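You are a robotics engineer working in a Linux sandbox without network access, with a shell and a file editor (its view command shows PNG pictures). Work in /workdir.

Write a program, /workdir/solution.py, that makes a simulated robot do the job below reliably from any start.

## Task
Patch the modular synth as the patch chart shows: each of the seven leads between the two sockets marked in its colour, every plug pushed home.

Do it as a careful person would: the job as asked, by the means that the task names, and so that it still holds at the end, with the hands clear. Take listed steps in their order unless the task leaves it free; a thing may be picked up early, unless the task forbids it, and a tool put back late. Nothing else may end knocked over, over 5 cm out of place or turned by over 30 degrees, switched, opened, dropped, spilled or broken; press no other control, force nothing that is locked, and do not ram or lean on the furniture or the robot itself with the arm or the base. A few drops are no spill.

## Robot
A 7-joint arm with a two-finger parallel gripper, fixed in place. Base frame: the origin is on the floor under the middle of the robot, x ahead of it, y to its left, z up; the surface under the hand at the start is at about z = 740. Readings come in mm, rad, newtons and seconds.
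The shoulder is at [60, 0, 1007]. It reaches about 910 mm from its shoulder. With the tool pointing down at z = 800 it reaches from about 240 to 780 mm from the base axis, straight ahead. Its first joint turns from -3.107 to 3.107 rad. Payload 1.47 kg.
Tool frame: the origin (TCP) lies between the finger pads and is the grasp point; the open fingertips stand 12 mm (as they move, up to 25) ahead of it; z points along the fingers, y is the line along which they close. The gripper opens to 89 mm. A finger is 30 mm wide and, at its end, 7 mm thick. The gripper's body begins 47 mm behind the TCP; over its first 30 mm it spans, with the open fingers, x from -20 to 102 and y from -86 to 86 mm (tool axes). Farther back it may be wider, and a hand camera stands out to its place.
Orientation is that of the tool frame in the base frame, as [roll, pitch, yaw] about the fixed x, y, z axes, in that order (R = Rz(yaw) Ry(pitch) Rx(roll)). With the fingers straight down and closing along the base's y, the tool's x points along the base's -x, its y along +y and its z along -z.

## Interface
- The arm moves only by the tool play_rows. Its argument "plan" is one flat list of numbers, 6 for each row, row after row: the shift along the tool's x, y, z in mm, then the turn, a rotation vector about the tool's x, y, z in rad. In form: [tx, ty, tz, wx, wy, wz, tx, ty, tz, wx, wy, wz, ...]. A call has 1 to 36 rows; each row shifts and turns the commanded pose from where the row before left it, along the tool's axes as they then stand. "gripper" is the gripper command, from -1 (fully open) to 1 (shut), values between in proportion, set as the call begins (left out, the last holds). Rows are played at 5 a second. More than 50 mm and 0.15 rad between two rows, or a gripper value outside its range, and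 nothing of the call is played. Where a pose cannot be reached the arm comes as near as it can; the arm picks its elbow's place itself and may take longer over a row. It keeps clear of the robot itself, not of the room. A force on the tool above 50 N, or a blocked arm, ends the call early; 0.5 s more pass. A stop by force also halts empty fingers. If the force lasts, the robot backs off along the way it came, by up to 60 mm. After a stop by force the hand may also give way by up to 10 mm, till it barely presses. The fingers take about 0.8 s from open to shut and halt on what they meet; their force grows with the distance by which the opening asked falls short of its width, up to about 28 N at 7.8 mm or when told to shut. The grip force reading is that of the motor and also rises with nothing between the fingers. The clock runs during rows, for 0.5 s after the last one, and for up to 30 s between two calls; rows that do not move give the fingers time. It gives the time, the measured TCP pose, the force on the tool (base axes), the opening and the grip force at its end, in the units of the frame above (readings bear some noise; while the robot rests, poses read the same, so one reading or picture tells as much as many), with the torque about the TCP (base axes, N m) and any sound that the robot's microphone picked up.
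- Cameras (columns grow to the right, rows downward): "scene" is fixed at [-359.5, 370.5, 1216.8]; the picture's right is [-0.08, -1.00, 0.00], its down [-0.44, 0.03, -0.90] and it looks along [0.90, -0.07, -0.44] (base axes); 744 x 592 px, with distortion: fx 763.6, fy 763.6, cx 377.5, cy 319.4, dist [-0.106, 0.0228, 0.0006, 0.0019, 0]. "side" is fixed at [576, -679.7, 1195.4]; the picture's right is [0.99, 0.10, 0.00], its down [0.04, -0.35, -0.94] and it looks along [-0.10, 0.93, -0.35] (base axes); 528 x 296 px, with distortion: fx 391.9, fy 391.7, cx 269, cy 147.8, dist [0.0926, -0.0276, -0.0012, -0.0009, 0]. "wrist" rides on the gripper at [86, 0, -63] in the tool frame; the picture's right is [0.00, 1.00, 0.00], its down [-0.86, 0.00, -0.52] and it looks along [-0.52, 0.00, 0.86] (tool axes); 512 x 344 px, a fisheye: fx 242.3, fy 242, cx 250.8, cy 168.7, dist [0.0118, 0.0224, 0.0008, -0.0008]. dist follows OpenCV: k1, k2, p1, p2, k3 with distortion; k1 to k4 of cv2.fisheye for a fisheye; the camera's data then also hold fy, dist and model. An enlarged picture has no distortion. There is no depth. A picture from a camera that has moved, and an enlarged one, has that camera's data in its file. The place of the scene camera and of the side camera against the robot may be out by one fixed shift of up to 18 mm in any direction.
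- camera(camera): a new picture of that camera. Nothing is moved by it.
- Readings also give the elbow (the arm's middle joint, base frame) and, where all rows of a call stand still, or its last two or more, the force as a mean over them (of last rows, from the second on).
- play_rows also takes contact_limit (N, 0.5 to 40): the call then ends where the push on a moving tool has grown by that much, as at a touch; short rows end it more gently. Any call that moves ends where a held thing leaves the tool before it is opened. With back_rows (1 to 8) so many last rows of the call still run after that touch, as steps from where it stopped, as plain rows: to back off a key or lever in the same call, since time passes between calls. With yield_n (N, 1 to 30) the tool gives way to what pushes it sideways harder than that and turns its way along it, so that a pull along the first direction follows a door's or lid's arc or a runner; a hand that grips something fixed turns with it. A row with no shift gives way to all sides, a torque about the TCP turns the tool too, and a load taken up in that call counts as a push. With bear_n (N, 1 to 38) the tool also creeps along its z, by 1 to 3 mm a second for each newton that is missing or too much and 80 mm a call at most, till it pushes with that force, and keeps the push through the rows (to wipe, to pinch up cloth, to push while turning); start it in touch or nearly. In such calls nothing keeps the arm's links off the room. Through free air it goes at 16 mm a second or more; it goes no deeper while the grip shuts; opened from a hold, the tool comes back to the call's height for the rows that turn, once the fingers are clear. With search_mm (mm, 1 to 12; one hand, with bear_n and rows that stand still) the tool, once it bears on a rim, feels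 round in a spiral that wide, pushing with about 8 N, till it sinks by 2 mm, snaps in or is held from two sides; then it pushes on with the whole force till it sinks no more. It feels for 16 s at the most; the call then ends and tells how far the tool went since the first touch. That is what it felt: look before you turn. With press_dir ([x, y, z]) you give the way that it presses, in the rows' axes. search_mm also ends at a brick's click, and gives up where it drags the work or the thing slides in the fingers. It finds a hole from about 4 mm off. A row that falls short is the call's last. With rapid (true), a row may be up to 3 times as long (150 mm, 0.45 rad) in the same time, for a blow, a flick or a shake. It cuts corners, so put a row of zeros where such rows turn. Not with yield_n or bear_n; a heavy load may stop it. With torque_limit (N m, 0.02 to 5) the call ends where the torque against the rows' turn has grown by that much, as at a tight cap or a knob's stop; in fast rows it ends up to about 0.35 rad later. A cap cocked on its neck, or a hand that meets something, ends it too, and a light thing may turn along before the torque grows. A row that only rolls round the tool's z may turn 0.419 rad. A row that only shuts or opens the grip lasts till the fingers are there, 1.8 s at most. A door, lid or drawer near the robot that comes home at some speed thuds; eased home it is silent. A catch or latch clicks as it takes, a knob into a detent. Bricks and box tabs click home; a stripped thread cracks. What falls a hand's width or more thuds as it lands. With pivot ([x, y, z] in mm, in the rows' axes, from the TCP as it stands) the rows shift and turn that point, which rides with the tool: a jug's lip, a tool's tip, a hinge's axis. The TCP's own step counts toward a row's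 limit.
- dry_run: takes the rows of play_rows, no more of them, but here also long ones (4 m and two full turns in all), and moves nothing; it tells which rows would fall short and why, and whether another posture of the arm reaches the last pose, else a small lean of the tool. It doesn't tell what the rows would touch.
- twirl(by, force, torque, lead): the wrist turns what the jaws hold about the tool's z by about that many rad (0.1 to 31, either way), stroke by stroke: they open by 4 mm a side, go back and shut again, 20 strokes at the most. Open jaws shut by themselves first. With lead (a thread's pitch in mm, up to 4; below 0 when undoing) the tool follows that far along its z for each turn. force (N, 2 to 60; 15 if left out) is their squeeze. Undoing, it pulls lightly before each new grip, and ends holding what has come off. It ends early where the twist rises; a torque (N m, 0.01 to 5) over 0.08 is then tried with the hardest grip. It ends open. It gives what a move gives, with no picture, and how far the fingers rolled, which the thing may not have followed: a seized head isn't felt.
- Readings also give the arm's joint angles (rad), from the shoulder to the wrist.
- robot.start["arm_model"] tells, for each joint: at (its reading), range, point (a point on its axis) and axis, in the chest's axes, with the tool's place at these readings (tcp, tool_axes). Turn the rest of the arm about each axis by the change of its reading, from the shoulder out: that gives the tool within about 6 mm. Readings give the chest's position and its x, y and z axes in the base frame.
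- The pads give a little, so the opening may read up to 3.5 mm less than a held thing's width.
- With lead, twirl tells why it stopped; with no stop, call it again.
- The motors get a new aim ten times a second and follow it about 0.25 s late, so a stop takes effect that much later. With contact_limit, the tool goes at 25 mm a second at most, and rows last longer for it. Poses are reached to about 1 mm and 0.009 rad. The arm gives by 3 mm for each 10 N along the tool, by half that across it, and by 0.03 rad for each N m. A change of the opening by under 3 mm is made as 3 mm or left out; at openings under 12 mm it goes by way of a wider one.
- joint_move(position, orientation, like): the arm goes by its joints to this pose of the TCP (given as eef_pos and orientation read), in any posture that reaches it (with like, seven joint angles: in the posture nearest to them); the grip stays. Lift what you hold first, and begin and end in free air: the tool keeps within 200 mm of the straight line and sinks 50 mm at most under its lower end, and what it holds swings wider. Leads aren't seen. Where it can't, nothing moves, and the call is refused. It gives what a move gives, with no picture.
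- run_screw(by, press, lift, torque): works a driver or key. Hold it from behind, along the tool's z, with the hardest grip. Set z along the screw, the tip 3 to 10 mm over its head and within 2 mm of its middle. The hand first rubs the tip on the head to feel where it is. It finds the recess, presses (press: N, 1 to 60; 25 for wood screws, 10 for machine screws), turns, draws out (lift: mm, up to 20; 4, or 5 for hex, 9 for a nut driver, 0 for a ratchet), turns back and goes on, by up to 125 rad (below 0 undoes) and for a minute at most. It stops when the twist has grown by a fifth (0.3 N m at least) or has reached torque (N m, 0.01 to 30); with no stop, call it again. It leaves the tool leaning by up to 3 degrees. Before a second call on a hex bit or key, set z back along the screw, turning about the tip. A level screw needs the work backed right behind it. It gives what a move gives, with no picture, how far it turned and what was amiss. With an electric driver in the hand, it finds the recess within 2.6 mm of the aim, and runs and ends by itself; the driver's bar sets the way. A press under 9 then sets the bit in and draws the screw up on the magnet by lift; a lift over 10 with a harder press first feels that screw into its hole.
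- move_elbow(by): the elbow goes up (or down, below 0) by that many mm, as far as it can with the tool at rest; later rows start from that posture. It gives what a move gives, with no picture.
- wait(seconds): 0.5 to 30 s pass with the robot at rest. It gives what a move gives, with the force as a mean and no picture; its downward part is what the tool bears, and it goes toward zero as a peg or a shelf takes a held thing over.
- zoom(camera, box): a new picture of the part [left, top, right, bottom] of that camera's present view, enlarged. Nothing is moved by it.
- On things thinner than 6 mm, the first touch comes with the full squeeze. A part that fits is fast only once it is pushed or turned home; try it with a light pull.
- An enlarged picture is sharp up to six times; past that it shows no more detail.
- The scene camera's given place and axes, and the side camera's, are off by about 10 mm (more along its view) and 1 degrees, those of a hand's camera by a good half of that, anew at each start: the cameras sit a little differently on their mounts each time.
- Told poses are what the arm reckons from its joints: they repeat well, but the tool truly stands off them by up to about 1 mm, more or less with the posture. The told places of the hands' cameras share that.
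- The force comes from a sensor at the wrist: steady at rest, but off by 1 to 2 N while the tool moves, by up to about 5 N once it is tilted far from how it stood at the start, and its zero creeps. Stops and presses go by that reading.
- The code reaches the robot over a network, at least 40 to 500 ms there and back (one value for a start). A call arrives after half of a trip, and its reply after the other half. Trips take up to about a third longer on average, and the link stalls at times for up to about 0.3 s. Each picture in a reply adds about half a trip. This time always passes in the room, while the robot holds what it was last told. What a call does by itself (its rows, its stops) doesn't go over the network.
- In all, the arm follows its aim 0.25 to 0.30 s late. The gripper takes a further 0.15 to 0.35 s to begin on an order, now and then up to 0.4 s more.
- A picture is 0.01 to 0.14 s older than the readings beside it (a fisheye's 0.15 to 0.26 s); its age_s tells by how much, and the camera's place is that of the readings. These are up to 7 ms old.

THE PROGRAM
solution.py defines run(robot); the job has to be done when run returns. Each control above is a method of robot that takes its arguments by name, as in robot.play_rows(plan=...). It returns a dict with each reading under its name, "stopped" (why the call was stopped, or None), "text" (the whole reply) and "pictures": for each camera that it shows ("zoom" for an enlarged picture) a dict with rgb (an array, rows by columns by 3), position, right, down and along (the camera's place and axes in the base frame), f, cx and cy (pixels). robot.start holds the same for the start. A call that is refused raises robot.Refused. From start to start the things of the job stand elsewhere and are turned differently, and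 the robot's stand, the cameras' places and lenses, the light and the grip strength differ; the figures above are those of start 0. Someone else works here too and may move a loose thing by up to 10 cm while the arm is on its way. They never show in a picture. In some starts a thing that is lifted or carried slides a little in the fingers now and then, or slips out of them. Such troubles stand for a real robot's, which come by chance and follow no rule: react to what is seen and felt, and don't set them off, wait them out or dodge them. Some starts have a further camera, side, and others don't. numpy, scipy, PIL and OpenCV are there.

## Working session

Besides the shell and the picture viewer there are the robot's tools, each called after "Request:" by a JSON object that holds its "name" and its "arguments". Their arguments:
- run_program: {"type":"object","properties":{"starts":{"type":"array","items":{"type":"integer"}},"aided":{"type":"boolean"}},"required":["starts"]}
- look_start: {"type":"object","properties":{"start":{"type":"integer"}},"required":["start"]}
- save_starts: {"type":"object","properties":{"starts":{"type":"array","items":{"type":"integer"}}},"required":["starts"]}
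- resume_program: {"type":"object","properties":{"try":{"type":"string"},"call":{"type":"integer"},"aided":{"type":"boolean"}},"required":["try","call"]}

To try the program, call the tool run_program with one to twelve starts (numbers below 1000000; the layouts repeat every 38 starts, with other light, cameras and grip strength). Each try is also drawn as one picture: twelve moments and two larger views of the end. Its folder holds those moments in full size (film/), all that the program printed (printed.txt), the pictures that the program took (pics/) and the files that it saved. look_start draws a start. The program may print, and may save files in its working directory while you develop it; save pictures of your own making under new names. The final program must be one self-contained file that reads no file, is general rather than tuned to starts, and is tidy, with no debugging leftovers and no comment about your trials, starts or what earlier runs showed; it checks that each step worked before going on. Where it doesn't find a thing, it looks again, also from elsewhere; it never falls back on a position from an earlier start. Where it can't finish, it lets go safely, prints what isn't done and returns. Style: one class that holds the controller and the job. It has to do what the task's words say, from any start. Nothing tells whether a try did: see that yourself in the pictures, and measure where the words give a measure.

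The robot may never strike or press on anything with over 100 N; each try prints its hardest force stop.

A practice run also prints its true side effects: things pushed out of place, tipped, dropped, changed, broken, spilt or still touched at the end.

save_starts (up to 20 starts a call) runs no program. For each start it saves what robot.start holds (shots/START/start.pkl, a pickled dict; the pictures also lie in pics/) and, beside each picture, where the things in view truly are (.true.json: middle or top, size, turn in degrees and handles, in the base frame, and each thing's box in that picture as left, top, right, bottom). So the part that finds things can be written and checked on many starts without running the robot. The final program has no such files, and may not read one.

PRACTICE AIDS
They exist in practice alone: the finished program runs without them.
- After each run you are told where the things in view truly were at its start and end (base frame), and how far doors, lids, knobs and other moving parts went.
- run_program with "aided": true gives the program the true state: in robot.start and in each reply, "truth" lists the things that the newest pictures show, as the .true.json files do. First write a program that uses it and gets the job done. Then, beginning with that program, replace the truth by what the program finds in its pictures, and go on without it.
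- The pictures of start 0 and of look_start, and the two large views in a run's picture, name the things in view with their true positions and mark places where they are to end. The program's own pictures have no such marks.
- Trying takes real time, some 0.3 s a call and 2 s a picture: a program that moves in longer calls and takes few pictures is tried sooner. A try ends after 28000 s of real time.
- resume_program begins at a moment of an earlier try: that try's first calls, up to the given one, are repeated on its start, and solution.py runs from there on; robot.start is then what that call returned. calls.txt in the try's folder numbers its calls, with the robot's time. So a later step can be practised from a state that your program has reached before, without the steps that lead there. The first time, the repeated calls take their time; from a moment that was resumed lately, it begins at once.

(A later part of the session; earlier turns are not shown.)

View /tmp/m127.png

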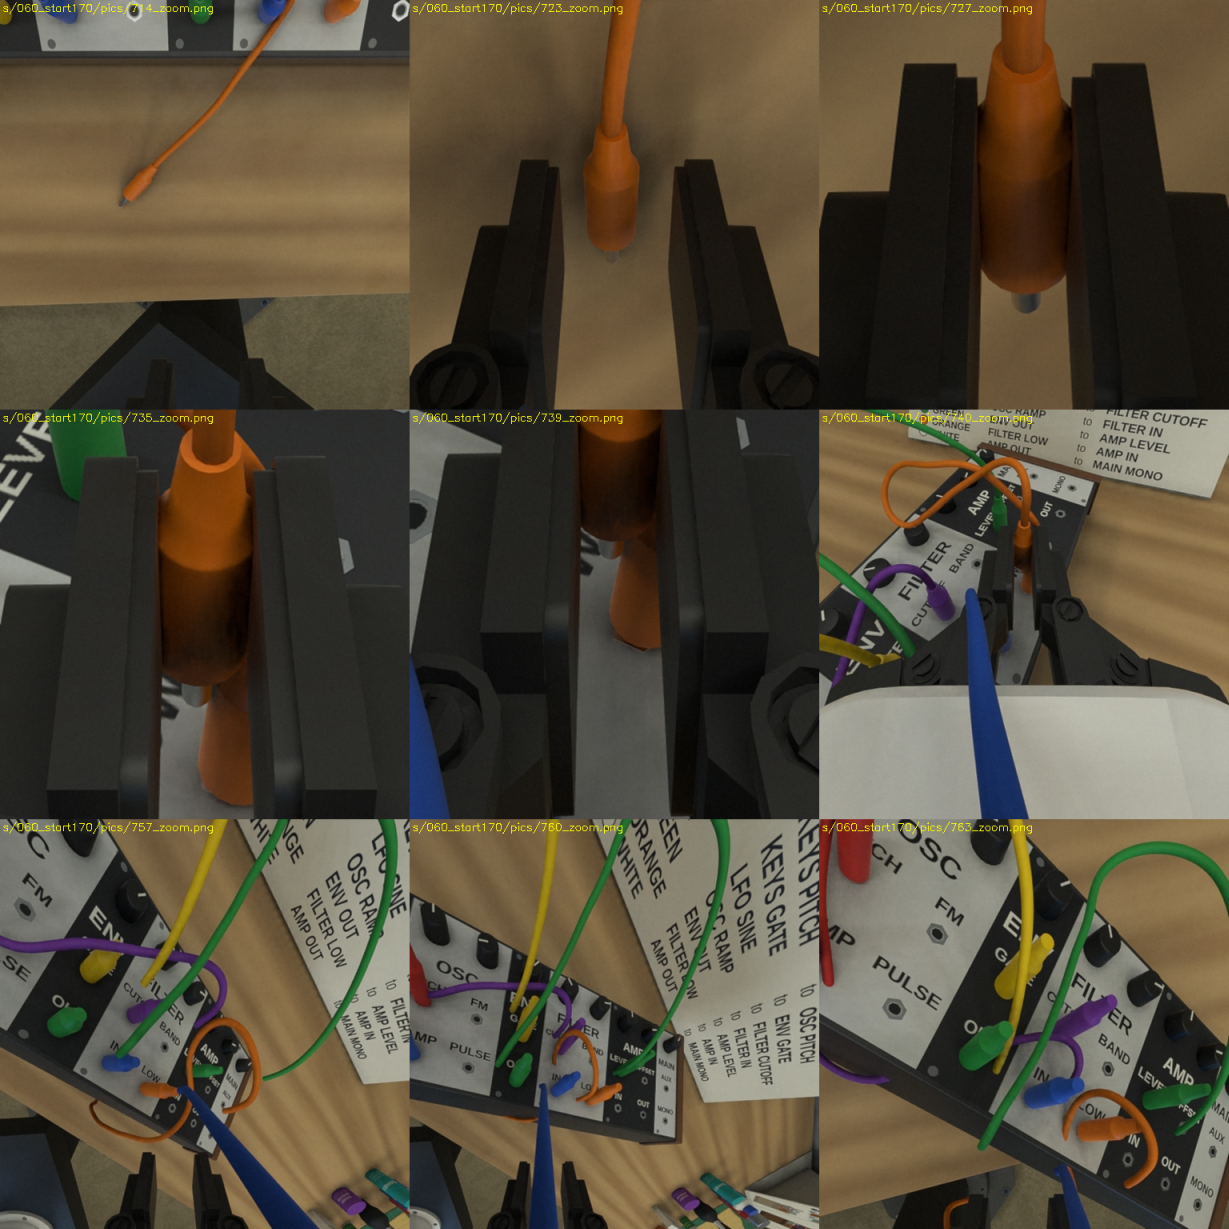

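```bash
cd /workdir; cat src/64_take.py src/66_plug.py
```

```text
    # ------------------------------------------------------------ taking a plug

    def awkwardness(self, poses, opening, near=None):
        """The strain of the easiest posture at each pose; infinite where there is no room."""
        cost = np.full(len(poses), np.inf)
        free = np.flatnonzero(self.room.clearance(poses, opening, near=near) > 1) if poses else []
        if len(free):
            postures, strain = self.chain.postures([poses[k] for k in free])
            cost[free] = np.where(self.spare(postures, opening, near) > 1, strain, np.inf)
        return cost

    def best_grips(self, colour, found):
        """The plugs found, with the grips on them that have room and are unlike those that missed, best first."""
        options = []
        for plug, views in found:
            grips, later = grips_on(plug), 0.0
            if self.trapped(colour, plug):
                grips = [(cost - 1 + 2 * np.cos(grip.angle) ** 2, grip)
                         for cost, grip in grips if not grip.for_plugging]
                later = min(2.0, from_case(self.room.synth, plug.middle) / 40)
            elif self.is_free(colour):
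                later = min(3.5, self.firsts[self.litter.bend(colour, plug)][0] - min(self.firsts.values())[0])
            poses = [grip.on(plug) for _, grip in grips]
            strains = np.maximum(self.awkwardness(poses, GAP, plug.behind(60)),
                                 self.awkwardness([grip.before(plug) for _, grip in grips], GAP, plug.behind(60)))
            for (cost, grip), pose, strain in zip(grips, poses, strains):
                if strain < 3:
                    cost += strain + later + 3 * underfoot(views, pose) + 0.3 * (not plug.on_table)
                    cost += sum(2.2 * alike(pose, missed) for missed in self.missed)
                    options.append((cost + min(self.doubt, 1) * self.random.random(), plug, grip))
        return [option[1:] for option in sorted(options, key=lambda option: option[0]) if option[0] < 7]

    def close_on(self, colour, plug, pose, grip):
        """Close the fingers on a plug; one that is off the table and caught by its neck can at least be laid down."""
        self.play([np.zeros(6)] * 2, opening=0)
        if not (8.5 if plug.on_table else 5) < self.opening < 12:
            raise Failed(f"the fingers did not close on the {colour} plug's barrel")
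        self.grip = grip if self.opening > 8.5 else replace(grip, along=grip.along + 5)
        plug = plug.into(pose)
        self.held = Plug(plug.p * [1, 0, 1], unit(plug.a * [1, 0, 1]))

    def draw_near(self, options):
        """Go to before the first of some plugs and grips that there is a way to, and return these."""
        for plug, grip in options[:8]:
            with suppress(NoWay):
                self.travel(grip.before(plug), GAP, near=plug.behind(60))
                return plug, grip
        raise NoWay("there is no way to the plug")

    def seen_anew(self, colour, plug, spread):
        """A plug that the hand is near to, as it is seen now, or None; it may have moved by about a spread."""
        view = self.picture(plug.middle, 42)
        prior = near_to(plug, view.frame.p, spread, 0.04 * spread)
        seen, share = fit_plug([view], colour, plug, prior, (5.0, 2.5, 1.2))
        if share < 0.45 or np.linalg.norm(seen.middle - plug.middle) > 7 * spread:
            return None
        return seen if seen.on_table == plug.on_table else Plug(seen.p * [1, 1, 0] + plug.p * UP, plug.a)

    def grasp(self, colour, plug, grip):
        """Close in on a plug, following it if it gives way; feel for what it lies on, and close the fingers on it."""
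        self.play([np.zeros(6)])
        seen = self.seen_anew(colour, plug, 1.0)
        if not seen and not self.doubt:
            raise Failed(f"the {colour} plug is not seen where it was")
        for _ in range(3):
            plug = seen or plug
            pose, down = grip.on(plug), -UP if plug.on_table else grip.down(plug)
            if self.room.clearance([pose], GAP, near=plug.behind(60))[0] < -2:
                raise Failed(f"there is no room at the {colour} plug")
            self.nudge(pose.shifted(-16 * down), 1.5)
            self.shift(pose.p - 6 * down - self.tool.p, still=1)
            seen = self.seen_anew(colour, plug, 2.0)
            if not seen or np.linalg.norm(seen.behind(20) - plug.behind(20)) < 4.5:
                break
        touched = self.feel(down, 9 if plug.on_table else 6, step=1.2)
        if (pose.p - self.tool.p) @ down > 3.2:
            raise Failed(f"the fingers met something beside the {colour} plug")
        if touched:
            self.shift(-0.7 * down)
        self.close_on(colour, plug, pose, grip)

    def release(self):
        """Open the fingers and draw them back."""
        self.play([np.zeros(6)] * 3, opening=GAP)
        self.held = None
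        self.follow(glide(self.tool, self.tool.shifted(UP * 16))
                    + glide(self.tool.shifted(UP * 16), self.tool.shifted(UP * 40 - 30 * self.tool.R[:, 2])))

    def holding_at(self, place, R):
        return Frame(place - R @ self.held.middle, R)

    def lift(self):
        self.drag([self.tool.shifted(UP * 30 - 25 * self.tool.R[:, 2])], 10)

    def hoist(self):
        """Lift the whole lead by the held plug, and take it around the synth to its front."""
        synth, edge, R = self.room.synth, self.room.edge, leaning(stance(self.tool.R)[2], 0)
        above = self.tool.out(self.held.middle) * [1, 1, 0]
        above = above + edge.R[:, 1] * max(0, 90 - edge.into(above)[1])
        above = above * np.clip(np.linalg.norm(above), 290, 620) / np.linalg.norm(above) + UP * (TABLE + HANGING)
        self.travel(self.holding_at(above, R), near=self.here)
        u, v, w = synth.into(above)
        if v > -90 and abs(u) > 150:
            with suppress(NoWay):
                self.travel(self.holding_at(synth.out([np.sign(u) * max(abs(u), 250), -130, w]), R))

    def lay_out(self, landing, goal, R):
        """Let the other plug of a free lead come down at a landing, and draw the held one on toward a goal."""
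        self.hoist()
        for share, height, pause in DESCENT:
            place = (landing + share * (goal - landing)) * [1, 1, 0] + UP * (TABLE + height)
            with suppress(NoWay):
                self.travel(self.holding_at(place, R), tethered=share > 0)
            if pause:
                self.note(self.robot.wait(seconds=pause))

    def spread(self):
        """Let the held lead hang free and draw it out along the synth's front, so that its plugs come apart."""
        along = self.room.synth.R[:, 0]
        way = 1 if self.held.out_of(self.tool).a @ along < 0 else -1
        landing = self.landing((0, 4), way)
        self.lay_out(landing, landing - 300 * way * along, leaning(stance(self.tool.R)[2], 0))

    def draw_out(self, colour, side):
        """Draw the held plug slantwise away from a corner of the case, till its cord is out from under it."""
        synth, plug = self.room.synth, self.held.out_of(self.tool)
        corner, way = synth.out([side * CASE_U, CASE_V[0], -PANEL_HEIGHT]), synth.R @ [0.6 * side, -0.8, 0]
        slack = max(75, np.linalg.norm(plug.middle - corner) - 40)
        routes = []
        for share in (1, 0.7, 0.4, 0):
            R = turn(UP * share * wrapped(bearing_of(way) - bearing_of(plug.a))) @ self.tool.R
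            routes.append([self.tool.shifted(UP * 12 - 15 * synth.R[:, 1])]
                          + [self.holding_at(corner + length * way + UP * height, R)
                             for length, height in ((slack, 40), (slack + 120, 60))])
        self.draws += 1
        self.litter.maps[colour][:] = False
        self.drag(routes[self.first_passable(routes) or 0], 16)

    def handy_spots(self, colour):
        """Ways for the held plug to lie, near by but not as before, in which it can be taken for plugging."""
        synth, anchor, now = self.room.synth, self.anchor(colour), self.held.out_of(self.tool)
        u, v, angle = (ticks.ravel() for ticks in np.meshgrid(
            np.arange(-340, 341, 20), np.arange(-240, 81, 20), np.radians(np.arange(0, 360, 20))))
        p, a = synth.out(np.column_stack([u, v, 0 * u + BARREL_RADIUS - PANEL_HEIGHT])), way_of(angle, 0 * u)

        def around(alongs, acrosses):
            along, across = (ticks.reshape(-1, 1, 1) for ticks in np.meshgrid(alongs, acrosses))
            return p - along * a + across * np.cross(UP, a)

        radii = np.hypot(p[:, 0], p[:, 1])
        costs = (12 * self.litter.at(around(np.arange(-10, 45, 6), np.arange(-21, 22, 6)), colour).mean(0)
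                 + np.maximum(0, 45 - self.room.on_table(around([-10, 40], [0])).min(0)) / 8
                 + np.abs(radii - np.clip(radii, 330, 640)) / 30
                 + np.linalg.norm((p - now.p)[:, :2], axis=1) / 200 + self.doubt * self.random.random(len(p)))
        costs += sum(2.5 * np.exp(-(np.linalg.norm(p - spot.p, axis=1) / 70) ** 2) for spot in self.laid)
        if anchor is None:
            costs += 1 - a @ now.a + np.maximum(0, 10 - self.room.on_table(around([90, 150], [-40, 40])).min(0)) / 15
        else:
            cord = p - PLUG_BACK * a - anchor
            length = np.linalg.norm(cord, axis=1)
            costs += np.abs(length - TETHER + 20) / 40 + 9 * (length > TETHER) + 1 - (unit(cord) * a).sum(1)
        best = np.concatenate([np.argsort(costs + 99 * (angle != each))[:16] for each in np.unique(angle)])
        spots = [Plug(p[k], a[k]) for k in best]
        laying, taking = (self.awkwardness([grip.on(spot) for spot in spots], GAP + 12)
                          for grip in (self.grip.steep, PLUGGING[0]))
        costs = costs[best] + laying + np.minimum(6, taking)
        if not np.isfinite(costs).any():
            raise NoWay(f"there is no room to lay the {colour} plug down")
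        return [spots[k] for k in np.argsort(costs) if np.isfinite(costs[k])]

    def lay_down(self, colour):
        """Set the held plug down on a handy spot; in a firm grip it goes there by feel, if it can."""
        height = 45 if self.is_free(colour) else 90
        self.drag([self.tool.shifted(UP * max(0, TABLE + height + 35 - self.tool.p[2]))], 10)
        spots = self.handy_spots(colour)
        poses = [self.grip.steep.on(spot) for spot in spots]
        poses = [pose.shifted(UP * max(0, TABLE - self.held.out_of(pose).bottom)) for pose in poses]
        routes = [[pose.shifted(UP * height), pose.shifted(UP * 25)] for pose in poses]
        choice = None if self.grip.for_plugging else self.first_passable(routes)
        if choice is None:
            choice = 0
            for pose in routes[0]:
                self.travel(pose, near=self.here, tethered=True)
        else:
            self.drag(routes[choice], 10)
        self.hints[colour] = [spots[choice].middle]
        self.laid.append(spots[choice])
        self.drag([poses[choice].shifted(UP * 6)], 10)
        self.feel(-UP, 9, step=1.5)

    def pinch_cord(self, colour, target):
        """Close the fingers on a lead's cord near a place; returns where they did, or None if they hold nothing."""
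        anchor, views, options = self.anchor(colour), [], []
        for _ in range(3):
            views.append(self.look_at(target, 300, 170, views, GAP))
        for point, way in zip(*cord_points(views, colour)):
            tips = point * [1, 1, 0] + UP * max(point[2] - 8, TABLE + 1)
            plumb = leaning(bearing_of(way), 0)
            crowded = underfoot(views, Frame(tips - plumb[:, 2] * CORNER[2], plumb))
            for camera, roll in product(bearing_of(way) + np.array([0, np.pi]), (0, -0.25, 0.25)):
                R = turn(heading(camera) * roll) @ leaning(camera, 0)
                pose = Frame(tips - R[:, 2] * CORNER[2], R)
                cost = np.linalg.norm(point - target) / 60 + 2 * abs(roll) + self.doubt * self.random.random()
                cost += 3 * crowded + sum(2.2 * alike(pose, missed) for missed in self.missed)
                if anchor is None or np.linalg.norm(point - anchor) > 70:
                    options.append((cost, point, pose.shifted(UP * max(0, TABLE + 1 - lowest_corner(pose)))))
        costs = [cost for cost, _, _ in options] + self.awkwardness([pose for _, _, pose in options], GAP + 8, target)
        if not np.isfinite(costs).any():
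            raise Failed(f"the {colour} lead cannot be reached")
        _, point, pose = options[costs.argmin()]
        self.travel(pose.shifted(-70 * pose.R[:, 2]), GAP, near=point)
        self.nudge(pose.shifted(-12 * pose.R[:, 2]), 2.0)
        self.feel(pose.R[:, 2], 13, step=1.5)
        self.play([np.zeros(6)] * 2, opening=0)
        if self.opening > 0.7:
            return point
        self.missed.append(pose)
        return None

    def draw_cord(self, colour, point):
        """Draw the cord that is pinched at a point out before the synth."""
        synth, anchor = self.room.synth, self.anchor(colour)
        local = synth.into(point)
        if anchor is None:
            goal = [np.clip(local[0], -200, 200), -170]
            self.drag([self.tool.shifted(UP * 110)], 8)
            self.travel(self.tool.shifted(UP * 130), near=point)
            self.travel(self.tool.shifted(synth.out([*goal, 0]) - synth.out([*local[:2], 0])), tethered=True)
        else:
            root = synth.into(anchor)[:2]
            span = np.clip(np.linalg.norm(local[:2] - root), 150, 200)
            goal = root + span * unit(unit(local[:2] - root) + [0, -2.0])
            self.shift(UP * max(15, 45 - local[2]), contact_limit=4)
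            self.shift(synth.out([*goal, 0]) - synth.out([*local[:2], 0]), contact_limit=4)
        if synth.into(self.tool.p)[1] < CASE_V[0] - 55:
            self.shift(UP * (TABLE + 18 - lowest_corner(self.tool)), contact_limit=4)

    def tug(self, colour, target):
        """Move a lead by its cord, taking it near a plug that the fingers cannot get at."""
        point = self.pinch_cord(colour, target)
        self.hints[colour] = []
        if point is not None:
            self.draw_cord(colour, point)
            self.hints[colour] = [self.tool.p * [1, 1, 0] + UP * TABLE]
        self.release()

    def crowd(self, colour, found, point, reach):
        """Whether both plugs of a free lead are found within a reach of a point."""
        return self.is_free(colour) and sum(plug.distance(point) < reach for plug, _ in found) > 1

    def take(self, colour):
        """Get a plug of this lead into the grip for plugging."""
        for attempt in range(4):
            found = self.locate(colour)
            options = self.best_grips(colour, found)
            if not options or (attempt < 2 and self.crowd(colour, found, options[0][0].middle, 16)):
                self.tug(colour, found[0][0].behind(52) if found else self.likely_place(colour))
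                continue
            plug, grip = self.draw_near(options)
            self.missed.append(grip.on(plug))
            self.grasp(colour, plug, grip)
< truncated lines 263-301 >
...   yield 0.3 * self.chain.strain(track)[0].max() + self.chain.strain(rest[0])[0].max() + tight, track

    def entry(self, held, socket, favoured):
        """The best way for a held plug into a socket, turned about so far to the side: cost, heading and track."""
        place, ahead = self.room.synth.out(socket_place(socket)), bearing_of(self.room.synth.R[:, 1])
        options = []
        for side in SIDES:
            room = self.room.clearance([presenting(held, place - UP * (DETENT - 4), ahead + side)], NARROW)[0]
            cost = (abs(side - favoured) + 3 * max(0, -side * favoured) + max(0, 6 - room) / 10
                    + sum(2 * np.exp(-(wrapped(ahead + side - camera) / 0.35) ** 2) for camera in self.barred)
                    + self.doubt * self.random.random())
            if room > -2:
                options += [(cost + extra, ahead + side, back) for back, extra in ((120, 0), (70, 0.4), (20, 1.2))]
        best = 12, None, None
        for cost, camera, back in sorted(options):
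            if cost < best[0] - 0.4:
                for strain, track in self.stand_ups(held, place, camera, back):
                    if cost + strain < best[0]:
                        best = cost + strain, camera, track
        return best

    def plan_lead(self, colour):
        """Note, for either way that a lead may bend from its first plug, that plug's best socket and the cost.

        The plug goes, if it can, where the cord then bends toward the lead's other socket.
        """
        standing, options = self.room.plugs, {1: [], -1: []}
        for first, second in permutations(self.patch[colour]):
            self.room.plugs = standing + (first,)
            then = self.entry(AS_TAKEN, second, 0.0)[0]
            self.room.plugs = standing
            for way in options:
                away = way * (second[1] - first[1]) < 0
                options[way].append((self.entry(AS_TAKEN, first, -way * ASKEW)[0] + then + away, first))
        self.firsts = {way: min(choices) for way, choices in options.items()}

    def stand_up(self, track):
        """Go to the beginning of a track and along it; returns whether there was a way."""
        level, raised = self.chain.poses(track[[0, -1]])
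        with suppress(NoWay):
            self.travel(level, tethered=True, like=track[0])
            stops = self.stops_along(track, self.opening, None, (-5, -np.inf)) or [len(track) - 1]
            return self.go_along(track, stops, raised)
        return False

    def landing(self, socket, way):
        """Where to let a lead's second plug down: before the first one's socket, aside, and not too near the robot."""
        spots = self.room.synth.out([[socket_place(socket)[0] + way * u, v, -PANEL_HEIGHT] for u, v in LANDINGS])
        spot = spots[np.minimum(np.hypot(spots[:, 0], spots[:, 1]), 270).argmax()]
        return spot + self.room.edge.R[:, 1] * max(0, 35 - self.room.edge.into(spot)[1])

    def bring(self, colour):
        """Take the held plug to above its socket; returns the socket and the hand's heading there."""
        synth, anchor = self.room.synth, self.anchor(colour)
        way = self.litter.bend(colour, self.held.out_of(self.tool))
        if anchor is None:
            socket, favoured = self.firsts[way][1], -way * ASKEW
        else:
            (socket,), favoured = set(self.patch[colour]) - set(self.room.plugs), 0.0
        place = synth.out(socket_place(socket))
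        self.lift()
        self.check_held((2.0, 1.0, 0.12))
        _, camera, track = self.entry(self.held, socket, favoured)
        if track is None:
            raise NoWay("there is no room for the hand at the socket")
        if anchor is None:
            landing = self.landing(socket, way)
            self.lay_out(landing, place, self.chain.poses(track[:1])[0].R)
            self.hints[colour] = [(3 * landing + place) / 4]
        else:
            self.shift(UP * max(0, TABLE + 130 - self.tool.p[2]) + 30 * unit(anchor - self.tool.p))
        for _ in range(3):
            self.barred.append(camera)
            if self.stand_up(track):
                self.nudge(presenting(self.held, place + UP * 22, camera), 3.0)
                self.barred = []
                return socket, camera
            _, camera, track = self.entry(self.held, socket, favoured)
            if track is None:
                break
        raise NoWay("there is no way to the socket")

    def find_socket(self, socket):
        """Where a socket is, as seen between the fingers or else by the bare sockets around it."""
        synth, bare = self.room.synth, set(SOCKETS) - set(self.room.plugs)
        place = synth.out(socket_place(socket))
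        around = [other for other in bare if abs(other[1] - socket[1]) <= 3]
        for radius, reach, sockets in ((30, 4, [socket]), (120, 7, around)):
            view = self.picture(place, radius)
            found = find_sockets(view, synth, reach, sockets, 3.5)
            if found:
                seen = view.at_height(list(found.values()), place[2])
                return place + np.median(seen - synth.out([socket_place(other) for other in found]), 0)
        raise Failed("no socket is seen")

    def depth_in(self, place):
        return place[2] - self.tool.out(self.held.tip)[2]

    def hover(self, tip, camera, tolerance):
        """Stand the held plug upright with its tip at a place close by."""
        pose = presenting(self.held, tip, camera)
        if not 0.9 < np.arccos(self.held.a[2]) < 1.5 or self.room.clearance([pose], self.opening)[0] < -3:
            raise Failed("the plug has turned in the fingers")
        self.nudge(pose, tolerance)

    def set_in(self, colour, socket, camera):
        """Set the held plug into a socket down to the detent, pecking where the hole is likeliest."""
        self.check_held((1.5, 0.7, 0.08))
        self.hover(self.room.synth.out(socket_place(socket)) + UP * 11, camera, 2.0)
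        place = self.find_socket(socket)
        self.check_held((1.0, 0.7, 0.08))
        along, across = np.meshgrid(np.arange(-5, 5.1, 0.25), np.arange(-3, 3.1, 0.25))
        holes = place + along[..., None] * heading(camera) + across[..., None] * heading(camera + np.pi / 2)
        belief = (1 + (along / 1.3) ** 2 + (across / 1.0) ** 2) ** -2
        for _ in range(10):
            best = np.unravel_index(cv2.GaussianBlur(belief, (0, 0), 2.5).argmax(), belief.shape)
            self.hover(holes[best] + UP * 2.5, camera, 0.4)
            self.feel(-UP, 8)
            for _ in range(2):
                self.feel(-UP, DETENT + 3 - self.depth_in(place), 8)
                self.check_held((0.7, 0.7, 0.05))
                if not RIM_DEPTH + 1 < self.depth_in(place) < DETENT - 2:
                    break
            if self.depth_in(place) > RIM_DEPTH + 1.7:
                return place
            sight = unit(self.held.tip - self.eye.p)
            slide = np.clip(self.depth_in(place) - RIM_DEPTH, -4, 4) / (self.tool.R @ sight)[2]
            self.held = Plug(self.held.p + slide * sight, self.held.a)
            missed = np.linalg.norm((holes - self.tool.out(self.held.tip))[..., :2], axis=-1)
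            belief *= 1 - 0.9 * np.exp(-missed ** 4)
            self.shift(UP * 5)
        raise Failed(f"the {colour} plug did not find its socket")

    def press(self, force, yielding, rocking=None):
        """Bear down on a plug, rocking it to and fro along a heading if one is given."""
        rows = np.zeros((6, 6))
        if rocking is not None:
            rows = np.outer([1, 1, -1, -1, -1, -1, 1, 1], np.r_[1.3 * heading(rocking) @ self.tool.R, 0, 0, 0])
        self.play(rows, bear_n=force, yield_n=yielding, press_dir=(-UP @ self.tool.R).tolist())

    def ease_off(self, rest):
        """Rise until the hand bears on the plug no more than it did at rest."""
        for _ in range(4):
            load = self.force[2] - rest[2]
            if load < 4:
                break
            self.shift(UP * (1 + 0.2 * load), still=2)

    def take_by_neck(self, place, camera, wide):
        """Close the fingers just behind the barrel of a plug that stands in a socket, at about its detent."""
        for height in PIN_LENGTH - DETENT + np.array([0, 0, 4]):
            self.play([np.zeros(6)] * 3, opening=wide)
            self.nudge(pushing(place + UP * height, camera), 0.8)
            self.play([np.zeros(6)] * 2, opening=0)
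            if self.opening < 9:
                break
            self.feel(-UP, 6, 8)

    def push_home(self, socket, place, camera):
        """Take a standing plug behind its barrel and push until it is down; returns whether it is."""
        self.held, self.heard = None, ""
        others = replace(self.room, plugs=set(self.room.plugs) - {socket})
        wide = next((gap for gap in (GAP + 4, GAP) if others.clearance([self.tool], gap)[0] > 3), NARROW)
        self.take_by_neck(place, camera, wide)
        rest, down = self.force, False
        yielding = 2.5 + np.linalg.norm(rest[:2])
        for force, rocking in ((14, None), (22, None), (30, None), (38, None), (38, camera)):
            if self.opening < 2.5:
                self.forget(socket)
                self.shift(UP * 25)
                raise Failed("the plug did not stay in its socket")
            self.press(force, yielding, rocking)
            down = self.tool.out(LEDGE)[2] < place[2] + BARREL_LENGTH - 0.5 and 5 < self.opening < 8.5
            if down or "snap" in self.heard:
                self.press(max(force, 22), yielding)
                break
        self.ease_off(rest)
        self.play([np.zeros(6)] * 3, opening=wide)
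        return down or "snap" in self.heard

    def is_home(self, place, camera):
        """Whether the fingers find a plug's neck at a height where its barrel would be if it stood proud."""
        self.nudge(pushing(place - 1.5 * UP, camera), 0.8)
        wide = self.opening
        self.play([np.zeros(6)] * 2, opening=0)
        neck = 5 < self.opening < 8.7
        self.play([np.zeros(6)] * 3, opening=wide)
        return neck

    def forget(self, socket):
        """Note that a socket is bare again."""
        self.room.plugs = tuple(other for other in self.room.plugs if other != socket)
        self.seated.discard(socket)

    def withdraw(self):
        """Draw the open fingers back from the synth and tip them down, so that no cord stays on the hand."""
        back = -unit(self.tool.R[:, 2] * [1, 1, 0])
        self.shift(UP * 12 + 40 * back)
        for length, lean in ((65, 0.7), (45, 0.5)):
            with suppress(NoWay):
                return self.travel(Frame(self.tool.p + length * back + UP * 30, leaning(bearing_of(-back), lean)),
                                   tethered=True)

    def return_to(self, socket, sides=SIDES):
        """Put the open fingers around a plug that stands in a socket; returns its place and the hand's heading."""
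        place = self.room.synth.out(socket_place(socket))
        cameras = bearing_of(self.room.synth.R[:, 1]) + sides
        poses = [pushing(place + UP * (PIN_LENGTH - DETENT), camera) for camera in cameras]
        costs = self.awkwardness(poses, NARROW) + np.abs(sides) + self.doubt * self.random.random(len(sides))
        for k in np.argsort(costs)[:min(4, np.isfinite(costs).sum())]:
            with suppress(NoWay):
                self.travel(poses[k].shifted(UP * 12 - 45 * heading(cameras[k])), NARROW)
                self.follow(glide(self.tool, poses[k]), contact_limit=6)
                return place, cameras[k]
        raise NoWay("there is no way to the socket")

    def swing_range(self, socket):
        """The widest run of turns to the side, in small steps, that the hand has room for around a seated plug."""
        synth, sides = self.room.synth, np.arange(-0.7, 0.71, 0.1)
        poses = [pushing(synth.out(socket_place(socket)), bearing_of(synth.R[:, 1]) + side) for side in sides]
        runs, count = ndimage.label(self.awkwardness(poses, NARROW) < 3)
        return max((sides[runs == run + 1] for run in range(count)), key=len, default=[])[:11]

    def turn_plug(self, colour, angle):
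        """Turn one of a lead's seated plugs in its socket, stroke by stroke."""
        sides, socket = max(((self.swing_range(socket), socket) for socket in set(self.patch[colour]) & self.seated),
                            key=lambda pair: len(pair[0]))
        if len(sides) < 3:
            raise NoWay(f"there is no room to turn the {colour} plug")
        place, camera = self.return_to(socket, sides)
        first, last = bearing_of(self.room.synth.R[:, 1]) + sides[[0, -1] if angle > 0 else [-1, 0]]
        for _ in range(round(angle / (last - first))):
            for goal, opening in ((first, 0), (last, NARROW)):
                if self.follow([pushing(place, each) for each in np.linspace(camera, goal, 12)], 2, yield_n=6):
                    raise Failed(f"the {colour} plug could not be turned")
                self.play([np.zeros(6)] * 3, opening=opening)
                camera = goal
        self.withdraw()

    def cord_across(self, colour):
        """Another lead whose cord is seen, from three sides, to lie across a bare socket of this one; or None."""
        others = [other for other in self.patch
                  if other not in (colour, "white") and self.turns[other] and set(self.patch[other]) & self.seated]
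        views, suspects = [], list(product(others, set(self.patch[colour]) - set(self.room.plugs)))
        while suspects and len(views) < 3:
            views.append(self.check_synth(views))
            suspects = [(other, socket) for other, socket in suspects
                        if lies_across(views, other, self.room.synth.out(socket_place(socket)))]
        return suspects[0][0] if suspects else None

    def clear_sockets(self, colour):
        """Get other cords off a lead's sockets, where they would be pinched: a cord swings as its plug is turned."""
        with suppress(NoWay):
            while other := self.cord_across(colour):
                self.turn_plug(other, self.turns[other].pop(0))

    def plug_in(self, colour):
        """Put the next plug of a lead into its socket, unless one stands there already, and push it home."""
        standing = set(self.patch[colour]) & set(self.room.plugs) - self.seated
        if standing:
            socket = standing.pop()
            place, camera = self.return_to(socket)
        else:
            self.clear_sockets(colour)
            if self.is_free(colour):
                self.plan_lead(colour)
            self.take(colour)
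            socket, camera = self.bring(colour)
            place = self.set_in(colour, socket, camera)
            self.room.plugs += (socket,)
        if any(self.push_home(socket, place, camera) or self.is_home(place, camera) for _ in range(2)):
            self.seated.add(socket)
        self.withdraw()
        if socket not in self.seated:
            raise Failed(f"the {colour} plug did not go home")
```

```bash
cd /workdir; ls runs/060_start170/film; ls runs/060_start170/pics | awk -F_ '$1>=640 && $1<=712' | grep png | tr '\n' ' '; python3 dev/t_176.py 060_start170 600 712; cat dev/t_176.py; cat src/40_room.py
```

```text
00_0s.png
01_79s.png
02_127s.png
03_258s.png
04_402s.png
05_684s.png
06_846s.png
07_1155s.png
08_1424s.png
09_1941s.png
10_2268s.png
11_2586s.png
643_zoom.png 648_zoom.png 651_zoom.png 654_zoom.png 657_zoom.png 662_zoom.png 678_zoom.png 680_zoom.png 681_zoom.png 687_zoom.png 689_zoom.png 709_zoom.png 600 825.6 eye [315 324 923] hit745 [296 315] f 1068
603 828.9 eye [329 332 881] hit745 [319 326] f 794
608 835.8 eye [322 328 929] hit745 [309 321] f 1535
615 846.0 eye [259 357 951] hit745 [420 466] f 1533
617 849.0 eye [259 357 940] hit745 [411 458] f 1330
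618 851.3 eye [259 357 940] hit745 [411 458] f 1533
624 857.7 eye [258 357 919] hit745 [396 449] f 1533
643 881.9 eye [ 401  340 1093] hit745 [307 292] f 305
648 891.4 eye [ 594  179 1034] hit745 [501 192] f 456
651 896.0 eye [658 284 986] hit745 [535 121] f 455
654 898.2 eye [665 109 862] hit745 [554 158] f 1068
657 900.6 eye [657 114 814] hit745 [590 143] f 787
662 910.9 eye [663 111 862] hit745 [550 161] f 1512
678 931.0 eye [388 231 951] hit745 [444 412] f 1512
680 933.5 eye [385 231 938] hit745 [440 404] f 1314
681 934.7 eye [385 231 938] hit745 [440 404] f 1512
687 940.6 eye [386 230 924] hit745 [436 392] f 1512
689 942.9 eye [385 231 924] hit745 [436 392] f 1512
709 967.5 eye [ 393  352 1093] hit745 [317 279] f 305
import sys,json,glob,os,numpy as np
run=sys.argv[1]; a,b=int(sys.argv[2]),int(sys.argv[3])
T={int(l.split()[0]):float(l.split()[1]) for l in open(f'/workdir/runs/{run}/calls.txt') if l[0].isdigit()}
for f in sorted(glob.glob(f'/workdir/runs/{run}/pics/*_zoom.json'),key=lambda f:int(os.path.basename(f).split('_')[0])):
    n=int(os.path.basename(f).split('_')[0])
    if not a<=n<=b: continue
    d=json.load(open(f)); p=np.array(d['position']); al=np.array(d['along'])
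    hit=p+al*(745-p[2])/min(al[2],-0.1)
    print(n,T.get(n),'eye',p.round().astype(int),'hit745',hit.round().astype(int)[:2],'f',round(d['f']))


# ---------------------------------------------------------------- keeping clear of the room

def box_points(low, high, step):
    """Points all over the faces of a box."""
    ticks = [np.linspace(a, b, int(np.ceil((b - a) / step)) + 1) for a, b in zip(low, high)]
    points = np.stack(np.meshgrid(*ticks), -1).reshape(-1, 3)
    return points[((points == low) | (points == high)).any(1)]


def box_distance(points, low, high):
    out = np.maximum(np.subtract(low, points), np.subtract(points, high))
    return np.linalg.norm(np.maximum(out, 0), axis=-1) + np.minimum(out.max(-1), 0)


def from_case(synth, points):
    """How far points are from the synth's case, seen from above."""
    return box_distance(synth.into(points)[..., :2], (-CASE_U, CASE_V[0]), (CASE_U, CASE_V[1]))


def hand_outline(opening):
    """Points on the hand, in the tool frame, and the room that each should have."""
    half = opening / 2
    fingers = np.vstack([box_points((-15, half, -10), (15, half + 8, CORNER[2]), 10),
                         box_points((-11, half, -25), (11, half + 16, 12), 16)])
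    body = np.vstack([box_points(low, high, 22) for low, high in (
        ((-14, -max(54, half + 42), -75), (14, max(54, half + 42), -30)),
        ((-22, -53, -70), (22, 53, -42)), ((-32, -53, -110), (32, 53, -70)),
        ((-39, -50, -180), (39, 50, -110)), ((-58, -22, -122), (-30, 22, -72)),
        ((40, -8, -122), (72, 8, -90)))])
    camera = CAMERA + box_points((-14, -14, -27), (14, 14, 0), 14) @ turn([0, CAMERA_TILT, 0]).T
    return (np.vstack([fingers, fingers * [1, -1, 1], body, camera]),
            np.repeat([0.0, 3.0, 7.0], [2 * len(fingers), len(body), len(camera)]))


def link_spheres(joint_points, tool_places):
    """Centres of spheres of LINK_RADIUS that cover forearm and wrist."""
    elbow, wrist, flange = joint_points[:, 3], joint_points[:, 5], joint_points[:, 6]
    back = unit(flange - tool_places)
    return np.stack([elbow + (wrist - elbow) * share for share in (0.3, 0.55, 0.8, 1.0)]
                    + [flange + back * 50, flange + back * 95], 1)


@dataclass
class Room:
    """What stands in the way: table, synth, chart, standing plugs and the unknown to the sides."""
    synth: Frame
    chart: Frame
    column: np.ndarray
    plugs: tuple = ()
    edge: Frame = None

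    def distance(self, points, near=None):
        """How far points are from all but the table; around `near` nothing unknown stands."""
        local = self.synth.into(points)
        gap = np.minimum(box_distance(local, (-CASE_U, CASE_V[0], -99), (CASE_U, CASE_V[1], 0)),
                         box_distance(local, (-170, KNOB_V - 12, 0), (170, KNOB_V + 12, 20)))
        gap = np.minimum(gap, box_distance(self.chart.into(points), *CHART_BOX) - 6)
        gap = np.minimum(gap, np.maximum(np.linalg.norm(points[..., :2] - self.column[:2], axis=-1) - 55,
                                         points[..., 2] - self.column[2] - 55))
        for socket in self.plugs:
            off = local - socket_place(socket)
            radial = np.linalg.norm(off[..., :2], axis=-1) - BARREL_RADIUS
            gap = np.minimum(gap, np.maximum(radial, off[..., 2] - PLUG_BACK - 4))
        aside = np.maximum(WORK_U - np.abs(local[..., 0]), points[..., 2] - TABLE - UNKNOWN_HEIGHT)
        if near is not None:
            aside = np.maximum(aside, 115 - np.linalg.norm((points - near)[..., :2], axis=-1))
        return np.minimum(np.minimum(gap, aside), WORK_V - local[..., 1])

    def clearance(self, poses, opening, spheres=None, near=None):
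        """The room to spare at each pose, for the hand and, if given, for the links' spheres."""
        outline, room = hand_outline(opening)
        points = np.array([pose.out(outline) for pose in poses])
        gap = (np.minimum(self.distance(points, near), points[..., 2] - TABLE + 4) - room).min(1)
        if spheres is not None:
            links = np.minimum(self.distance(spheres, near), spheres[..., 2] - TABLE)
            gap = np.minimum(gap, links.min(1) - LINK_RADIUS)
        return gap

    def from_loops(self, poses):
        """How far the hand is, at each pose, from where the cords of the standing plugs may loop."""
        outline = hand_outline(GAP)[0][::3]
        local = self.synth.into([pose.out(outline) for pose in poses])
        gap = np.full(len(poses), 200.0)
        for socket in self.plugs:
            radial = np.linalg.norm((local - socket_place(socket))[..., :2], axis=-1)
            gap = np.minimum(gap, np.maximum(radial - LOOP_RADIUS, local[..., 2] - LOOP_HEIGHT).min(1))
        return gap

    def on_table(self, points):
        """How far places are within the free part of the table."""
        level = points * [1, 1, 0] + UP * (TABLE + 45)
        return np.minimum(self.distance(level), self.edge.into(level)[..., 1])

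    def hides(self, eye, point):
        line = point + np.linspace(0.06, 1, 40)[:, None] * (eye - point)
        return self.distance(line, point).min() < 0

    def pale_parts(self, view):
        """Where a view shows the synth's panel or the chart, before which a white lead cannot be made out."""
        rays = view.rays(np.dstack(np.indices(view.rgb.shape[:2])[::-1]))

        def beside(plane, low, high):
            eye, ways = plane.into(view.frame.p), rays @ plane.R
            return box_distance(eye[:2] + eye[2] / np.maximum(-ways[..., 2:], 1e-3) * ways[..., :2], low, high)

        return ((beside(self.synth, (-CASE_U, CASE_V[0]), (CASE_U, CASE_V[1])) < 0)
                | (beside(self.chart, CHART_BOX[0][:2], CHART_BOX[1][:2]) < 12))


def glide(start, goal, count=None):
    """Poses straight from start to goal, so many or a row apart."""
    twist = turn_between(start.R, goal.R)
    count = count or int(max(np.linalg.norm(goal.p - start.p) / 45, np.linalg.norm(twist) / 0.135)) + 1
    return [Frame(start.p + (goal.p - start.p) * share, turn(twist * share) @ start.R)
            for share in np.arange(1, count + 1) / count]


def rows_along(start, poses):
    rows = []
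    for pose in poses:
        rows.append(np.r_[start.into(pose.p), turn_between(start.R, pose.R) @ start.R])
        start = pose
    return rows


class Litter:
    """A map of where each lead was last seen to lie on the table."""
    CELL, LOW, HIGH = 4.0, np.array([-200.0, -800.0]), np.array([900.0, 800.0])

    def __init__(self):
        columns, rows = ((self.HIGH - self.LOW) / self.CELL).astype(int)
        self.maps = {colour: np.zeros((rows, columns), bool) for colour in COLOURS}

    def note(self, view, grey, synth):
        """Bring the map up to date wherever a view shows the table."""
        grid = plane_grid(upright(0, 0, TABLE + 3, 0), *(np.arange(low, high, self.CELL)
                                                         for low, high in zip(self.LOW, self.HIGH)))
        rgb, valid = view.sample(grid)
        valid &= rgb.sum(-1) > 0.25 * grey.sum()
        for height in np.linspace(0, PANEL_HEIGHT, 5):
            valid &= from_case(synth, grid + (view.frame.p - grid) * height / (view.frame.p[2] - TABLE)) > 1
        for colour, like in view.likes.items():
            self.maps[colour][valid] = view.sample(grid, cv2.dilate(like, np.ones((3, 3))))[0][valid] > 0.6

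    def places(self, colour):
        """Where a lead lies; wide patches of its colour are something else."""
        wide = ndimage.binary_dilation(ndimage.binary_opening(self.maps[colour], np.ones((7, 7))), iterations=4)
        cells = self.LOW + self.CELL * np.argwhere(self.maps[colour] & ~wide)[:, ::-1]
        return np.column_stack([cells, np.full(len(cells), TABLE)])

    def bend(self, colour, plug):
        """1 if, looking the way its pin points, most of a plug's lead lies to its left, else -1."""
        offsets = self.places(colour) - plug.middle
        near = offsets[np.linalg.norm(offsets, axis=1) < 180]
        return 1 if (near @ np.cross(UP, plug.a)).sum() > 0 else -1

    def at(self, points, but):
        """Whether any lead but one lies at these points."""
        others = np.any([seen for colour, seen in self.maps.items() if colour != but], 0)
        cells = np.round((points[..., :2] - self.LOW) / self.CELL).astype(int)
        return others[np.clip(cells[..., 1], 0, len(others) - 1), np.clip(cells[..., 0], 0, others.shape[1] - 1)]
```

```bash
cd /workdir; sed -n 255,300p src/64_take.py; sed -n 1,40p src/66_plug.py; cat src/45_grips.py
```

```text
            found = self.locate(colour)
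            options = self.best_grips(colour, found)
            if not options or (attempt < 2 and self.crowd(colour, found, options[0][0].middle, 16)):
                self.tug(colour, found[0][0].behind(52) if found else self.likely_place(colour))
                continue
            plug, grip = self.draw_near(options)
            self.missed.append(grip.on(plug))
            self.grasp(colour, plug, grip)
            self.missed.pop()
            if self.grip.for_plugging:
                return
            side = self.trapped(colour, plug)
            if side:
                self.draw_out(colour, side)
            else:
                self.lift()
                if self.crowd(colour, found, plug.back, 22):
                    self.spread()
            self.lay_down(colour)
            self.release()
            if side:
                self.check_synth()
        raise Failed(f"the {colour} plug could not be taken")

    def check_held(self, spreads):
        """See how the held plug sits in the fingers now; returns whether it was seen."""
        guess = self.held.out_of(self.tool)
        plug, plain = fit_rims(self.picture(guess.behind(8), 22), guess, spreads)
        if plain > 0.5:
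            self.held = plug.into(self.tool)
        return plain > 0.5

    # ------------------------------------------------------------ plugging in

    def stand_ups(self, held, place, camera, back):
        """Tracks that stand a level plug up, beginning so far before a socket's place; each with its cost."""
        level = carrying(held, place - back * heading(camera) + UP * 85, camera)
        raised, *onward = [presenting(held, place - min(back, ahead) * heading(camera) + UP * height, camera)
                           for ahead, height in ((60, 48), (0, 22), (0, 4 - DETENT))]
        (first, last), costs = self.chain.postures([level, raised])
        traced, follows = self.chain.trace(first[None], [glide(level, raised, 24)])
        for track, works in ((self.chain.sweep(first, last, 0, 0), np.isfinite(costs[1])), (traced[0], follows[0])):
            rest, arrives = self.chain.trace(track[-1:], [onward])
            aside = np.cross(self.chain.forward(track)[0] - level.p, unit(raised.p - level.p))
            if np.isfinite(costs[0]) and works and arrives[0] and np.linalg.norm(aside, axis=1).max() < 20:
                tight = np.maximum(0, 3 - self.spare(np.vstack([track[::2], rest[0]]), NARROW).min())
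                yield 0.3 * self.chain.strain(track)[0].max() + self.chain.strain(rest[0])[0].max() + tight, track

    def entry(self, held, socket, favoured):
        """The best way for a held plug into a socket, turned about so far to the side: cost, heading and track."""
        place, ahead = self.room.synth.out(socket_place(socket)), bearing_of(self.room.synth.R[:, 1])
        options = []
        for side in SIDES:
            room = self.room.clearance([presenting(held, place - UP * (DETENT - 4), ahead + side)], NARROW)[0]
            cost = (abs(side - favoured) + 3 * max(0, -side * favoured) + max(0, 6 - room) / 10
                    + sum(2 * np.exp(-(wrapped(ahead + side - camera) / 0.35) ** 2) for camera in self.barred)
                    + self.doubt * self.random.random())
            if room > -2:
                options += [(cost + extra, ahead + side, back) for back, extra in ((120, 0), (70, 0.4), (20, 1.2))]
        best = 12, None, None
        for cost, camera, back in sorted(options):
            if cost < best[0] - 0.4:
                for strain, track in self.stand_ups(held, place, camera, back):
                    if cost + strain < best[0]:
                        best = cost + strain, camera, track
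        return best

    def plan_lead(self, colour):
        """Note, for either way that a lead may bend from its first plug, that plug's best socket and the cost.

        The plug goes, if it can, where the cord then bends toward the lead's other socket.


# ---------------------------------------------------------------- grips

def lowest_corner(pose):
    """The height of the lowest corner of the fingertips, opened for a plug."""
    return pose.out([[x, y * (GAP / 2 + 7), CORNER[2]] for x in (-15, 15) for y in (-1, 1)])[:, 2].min()


@dataclass(frozen=True)
class Grip:
    """How the hand holds a barrel: at an angle to it, the camera on the pin's side (1) or the cord's."""
    angle: float
    side: int
    along: float
    roll: float = 0.0

    @property
    def for_plugging(self):
        return replace(self, roll=0.0) in PLUGGING

    @property
    def steep(self):
        """The like grip with the hand more nearly upright, to lay the plug down with."""
        return replace(self, angle=np.clip(self.angle, *np.radians([60, 120])), roll=0.0)

    def down(self, plug):
        return turn(plug.a * self.roll) @ unit(plug.a * plug.a[2] - UP)

    def on(self, plug):
        """The hand's pose: the fingertips' lowest corner so far along the plug, past its axis or on the table."""
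        eased = Plug(plug.p, unit(plug.a * [1, 1, 0.5])) if plug.on_table else plug
        down, c, s = self.down(eased), np.cos(self.angle), np.sin(self.angle)
        R = axes(eased.a * c + down * s, self.side * (eased.a * s - down * c))
        corner = CORNER * [self.side * (1 if c >= 0 else -1), 1, 1]
        pose = Frame(plug.behind(self.along) + GRIP_DEPTH * down - R @ corner, R)
        if plug.on_table:
            return pose.shifted(UP * (TABLE + BARREL_RADIUS - GRIP_DEPTH - lowest_corner(pose)))
        return pose

    def before(self, plug):
        """The pose from which the hand takes a last look and closes in."""
        pose = self.on(plug)
        return pose.shifted(-45 * pose.R[:, 2] - 10 * self.down(plug))


def centred(angle):
    """How far along a plug the fingertips' lowest corner is when the pads are centred on its barrel."""
    slope = np.tan(angle)
    return BARREL_LENGTH / 2 + np.clip(GRIP_DEPTH * (slope - 1 / slope) / 2, -15, 15)


PLUGGING = [Grip(np.radians(angle), -1, 28.0) for angle in (75, 79, 68)]


AS_TAKEN = Plug(np.array([-13.5, 0.0, 28.5]), np.array([-np.sin(PLUGGING[0].angle), 0.0, np.cos(PLUGGING[0].angle)]))


def presenting(held, tip, camera):
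    """The hand's pose, at this heading, in which a held plug stands upright with its tip at a place."""
    R = leaning(camera, min(np.arccos(held.a[2]), FLATTEST))
    R = turn(heading(camera) * (np.cross(R @ held.a, -UP) @ heading(camera))) @ R
    return Frame(tip - R @ held.tip, R)


def carrying(held, middle, camera):
    """The hand's pose, at this heading, in which a held plug lies level about a place."""
    R = leaning(camera, np.arccos(held.a[2]) - np.pi / 2)
    return Frame(middle - R @ held.middle, R)


def pushing(shoulder, camera):
    """The hand's pose with the fingers' lower edges just behind the barrel of a standing plug."""
    R = leaning(camera, PLUGGING[0].angle)
    return Frame(shoulder + UP * (BARREL_LENGTH + 4) - R @ LEDGE, R)


def grips_on(plug):
    """Grips for plugging, and others by which a plug can only be moved about, each with what speaks against it."""
    rolls = np.radians([0, -8, 8] if plug.on_table else [0, -15, 15, -35, 35, -60, 60, -90, 90])
    grips = list(zip((0.0, 0.3, 0.5), PLUGGING)) + [
        (3 + 0.8 * np.cos(angle) ** 2 + 0.04 * shift, Grip(angle, side, centred(angle) + shift))
        for angle, shift, side in product(np.radians([45, 60, 75, 89, 105, 120, 135]), (0, 7), (1, -1))]
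    return [(cost + abs(roll) * (5 if plug.on_table else 0.4), replace(grip, roll=roll))
            for (cost, grip), roll in product(grips, rolls)]


def underfoot(views, pose):
    """How much of any lead lies where the fingers of this pose come down."""
    x, y = np.meshgrid(np.linspace(-15, 15, 11), [-19, -15, -11.5, -8.5, 8.5, 11.5, 15, 19])
    ends = pose.out(np.stack([x, y, np.full_like(x, CORNER[2])], -1)).reshape(-1, 3)
    lowest = ends[:, 2].min()
    backs = ends[ends[:, 2] < lowest + 1] - np.array([3, 6, 9, 12])[:, None, None] * pose.R[:, 2]
    points = np.vstack([ends, *backs])
    points = points[points[:, 2] < lowest + 6] * [1, 1, 0] + UP * (lowest + 3)
    seen = [np.max([view.sample(points[None], like)[0] for like in view.likes.values()], 0) for view in views]
    return np.sqrt(6 * np.min(seen, 0).mean())


def lead_order(patch):
    """The leads in an order that fills a back socket, where possible, before the one in front of it."""
    order, left = [], dict(patch)
    while left:
        waiting = {socket for pair in left.values() for socket in pair}
        order.append(min(left, key=lambda name: (
            sum((1, column) in waiting - set(left[name]) for row, column in left[name] if row == 0),
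            -sum(row for row, _ in left[name]), max(column for _, column in left[name]))))
        del left[order[-1]]
    return order
```

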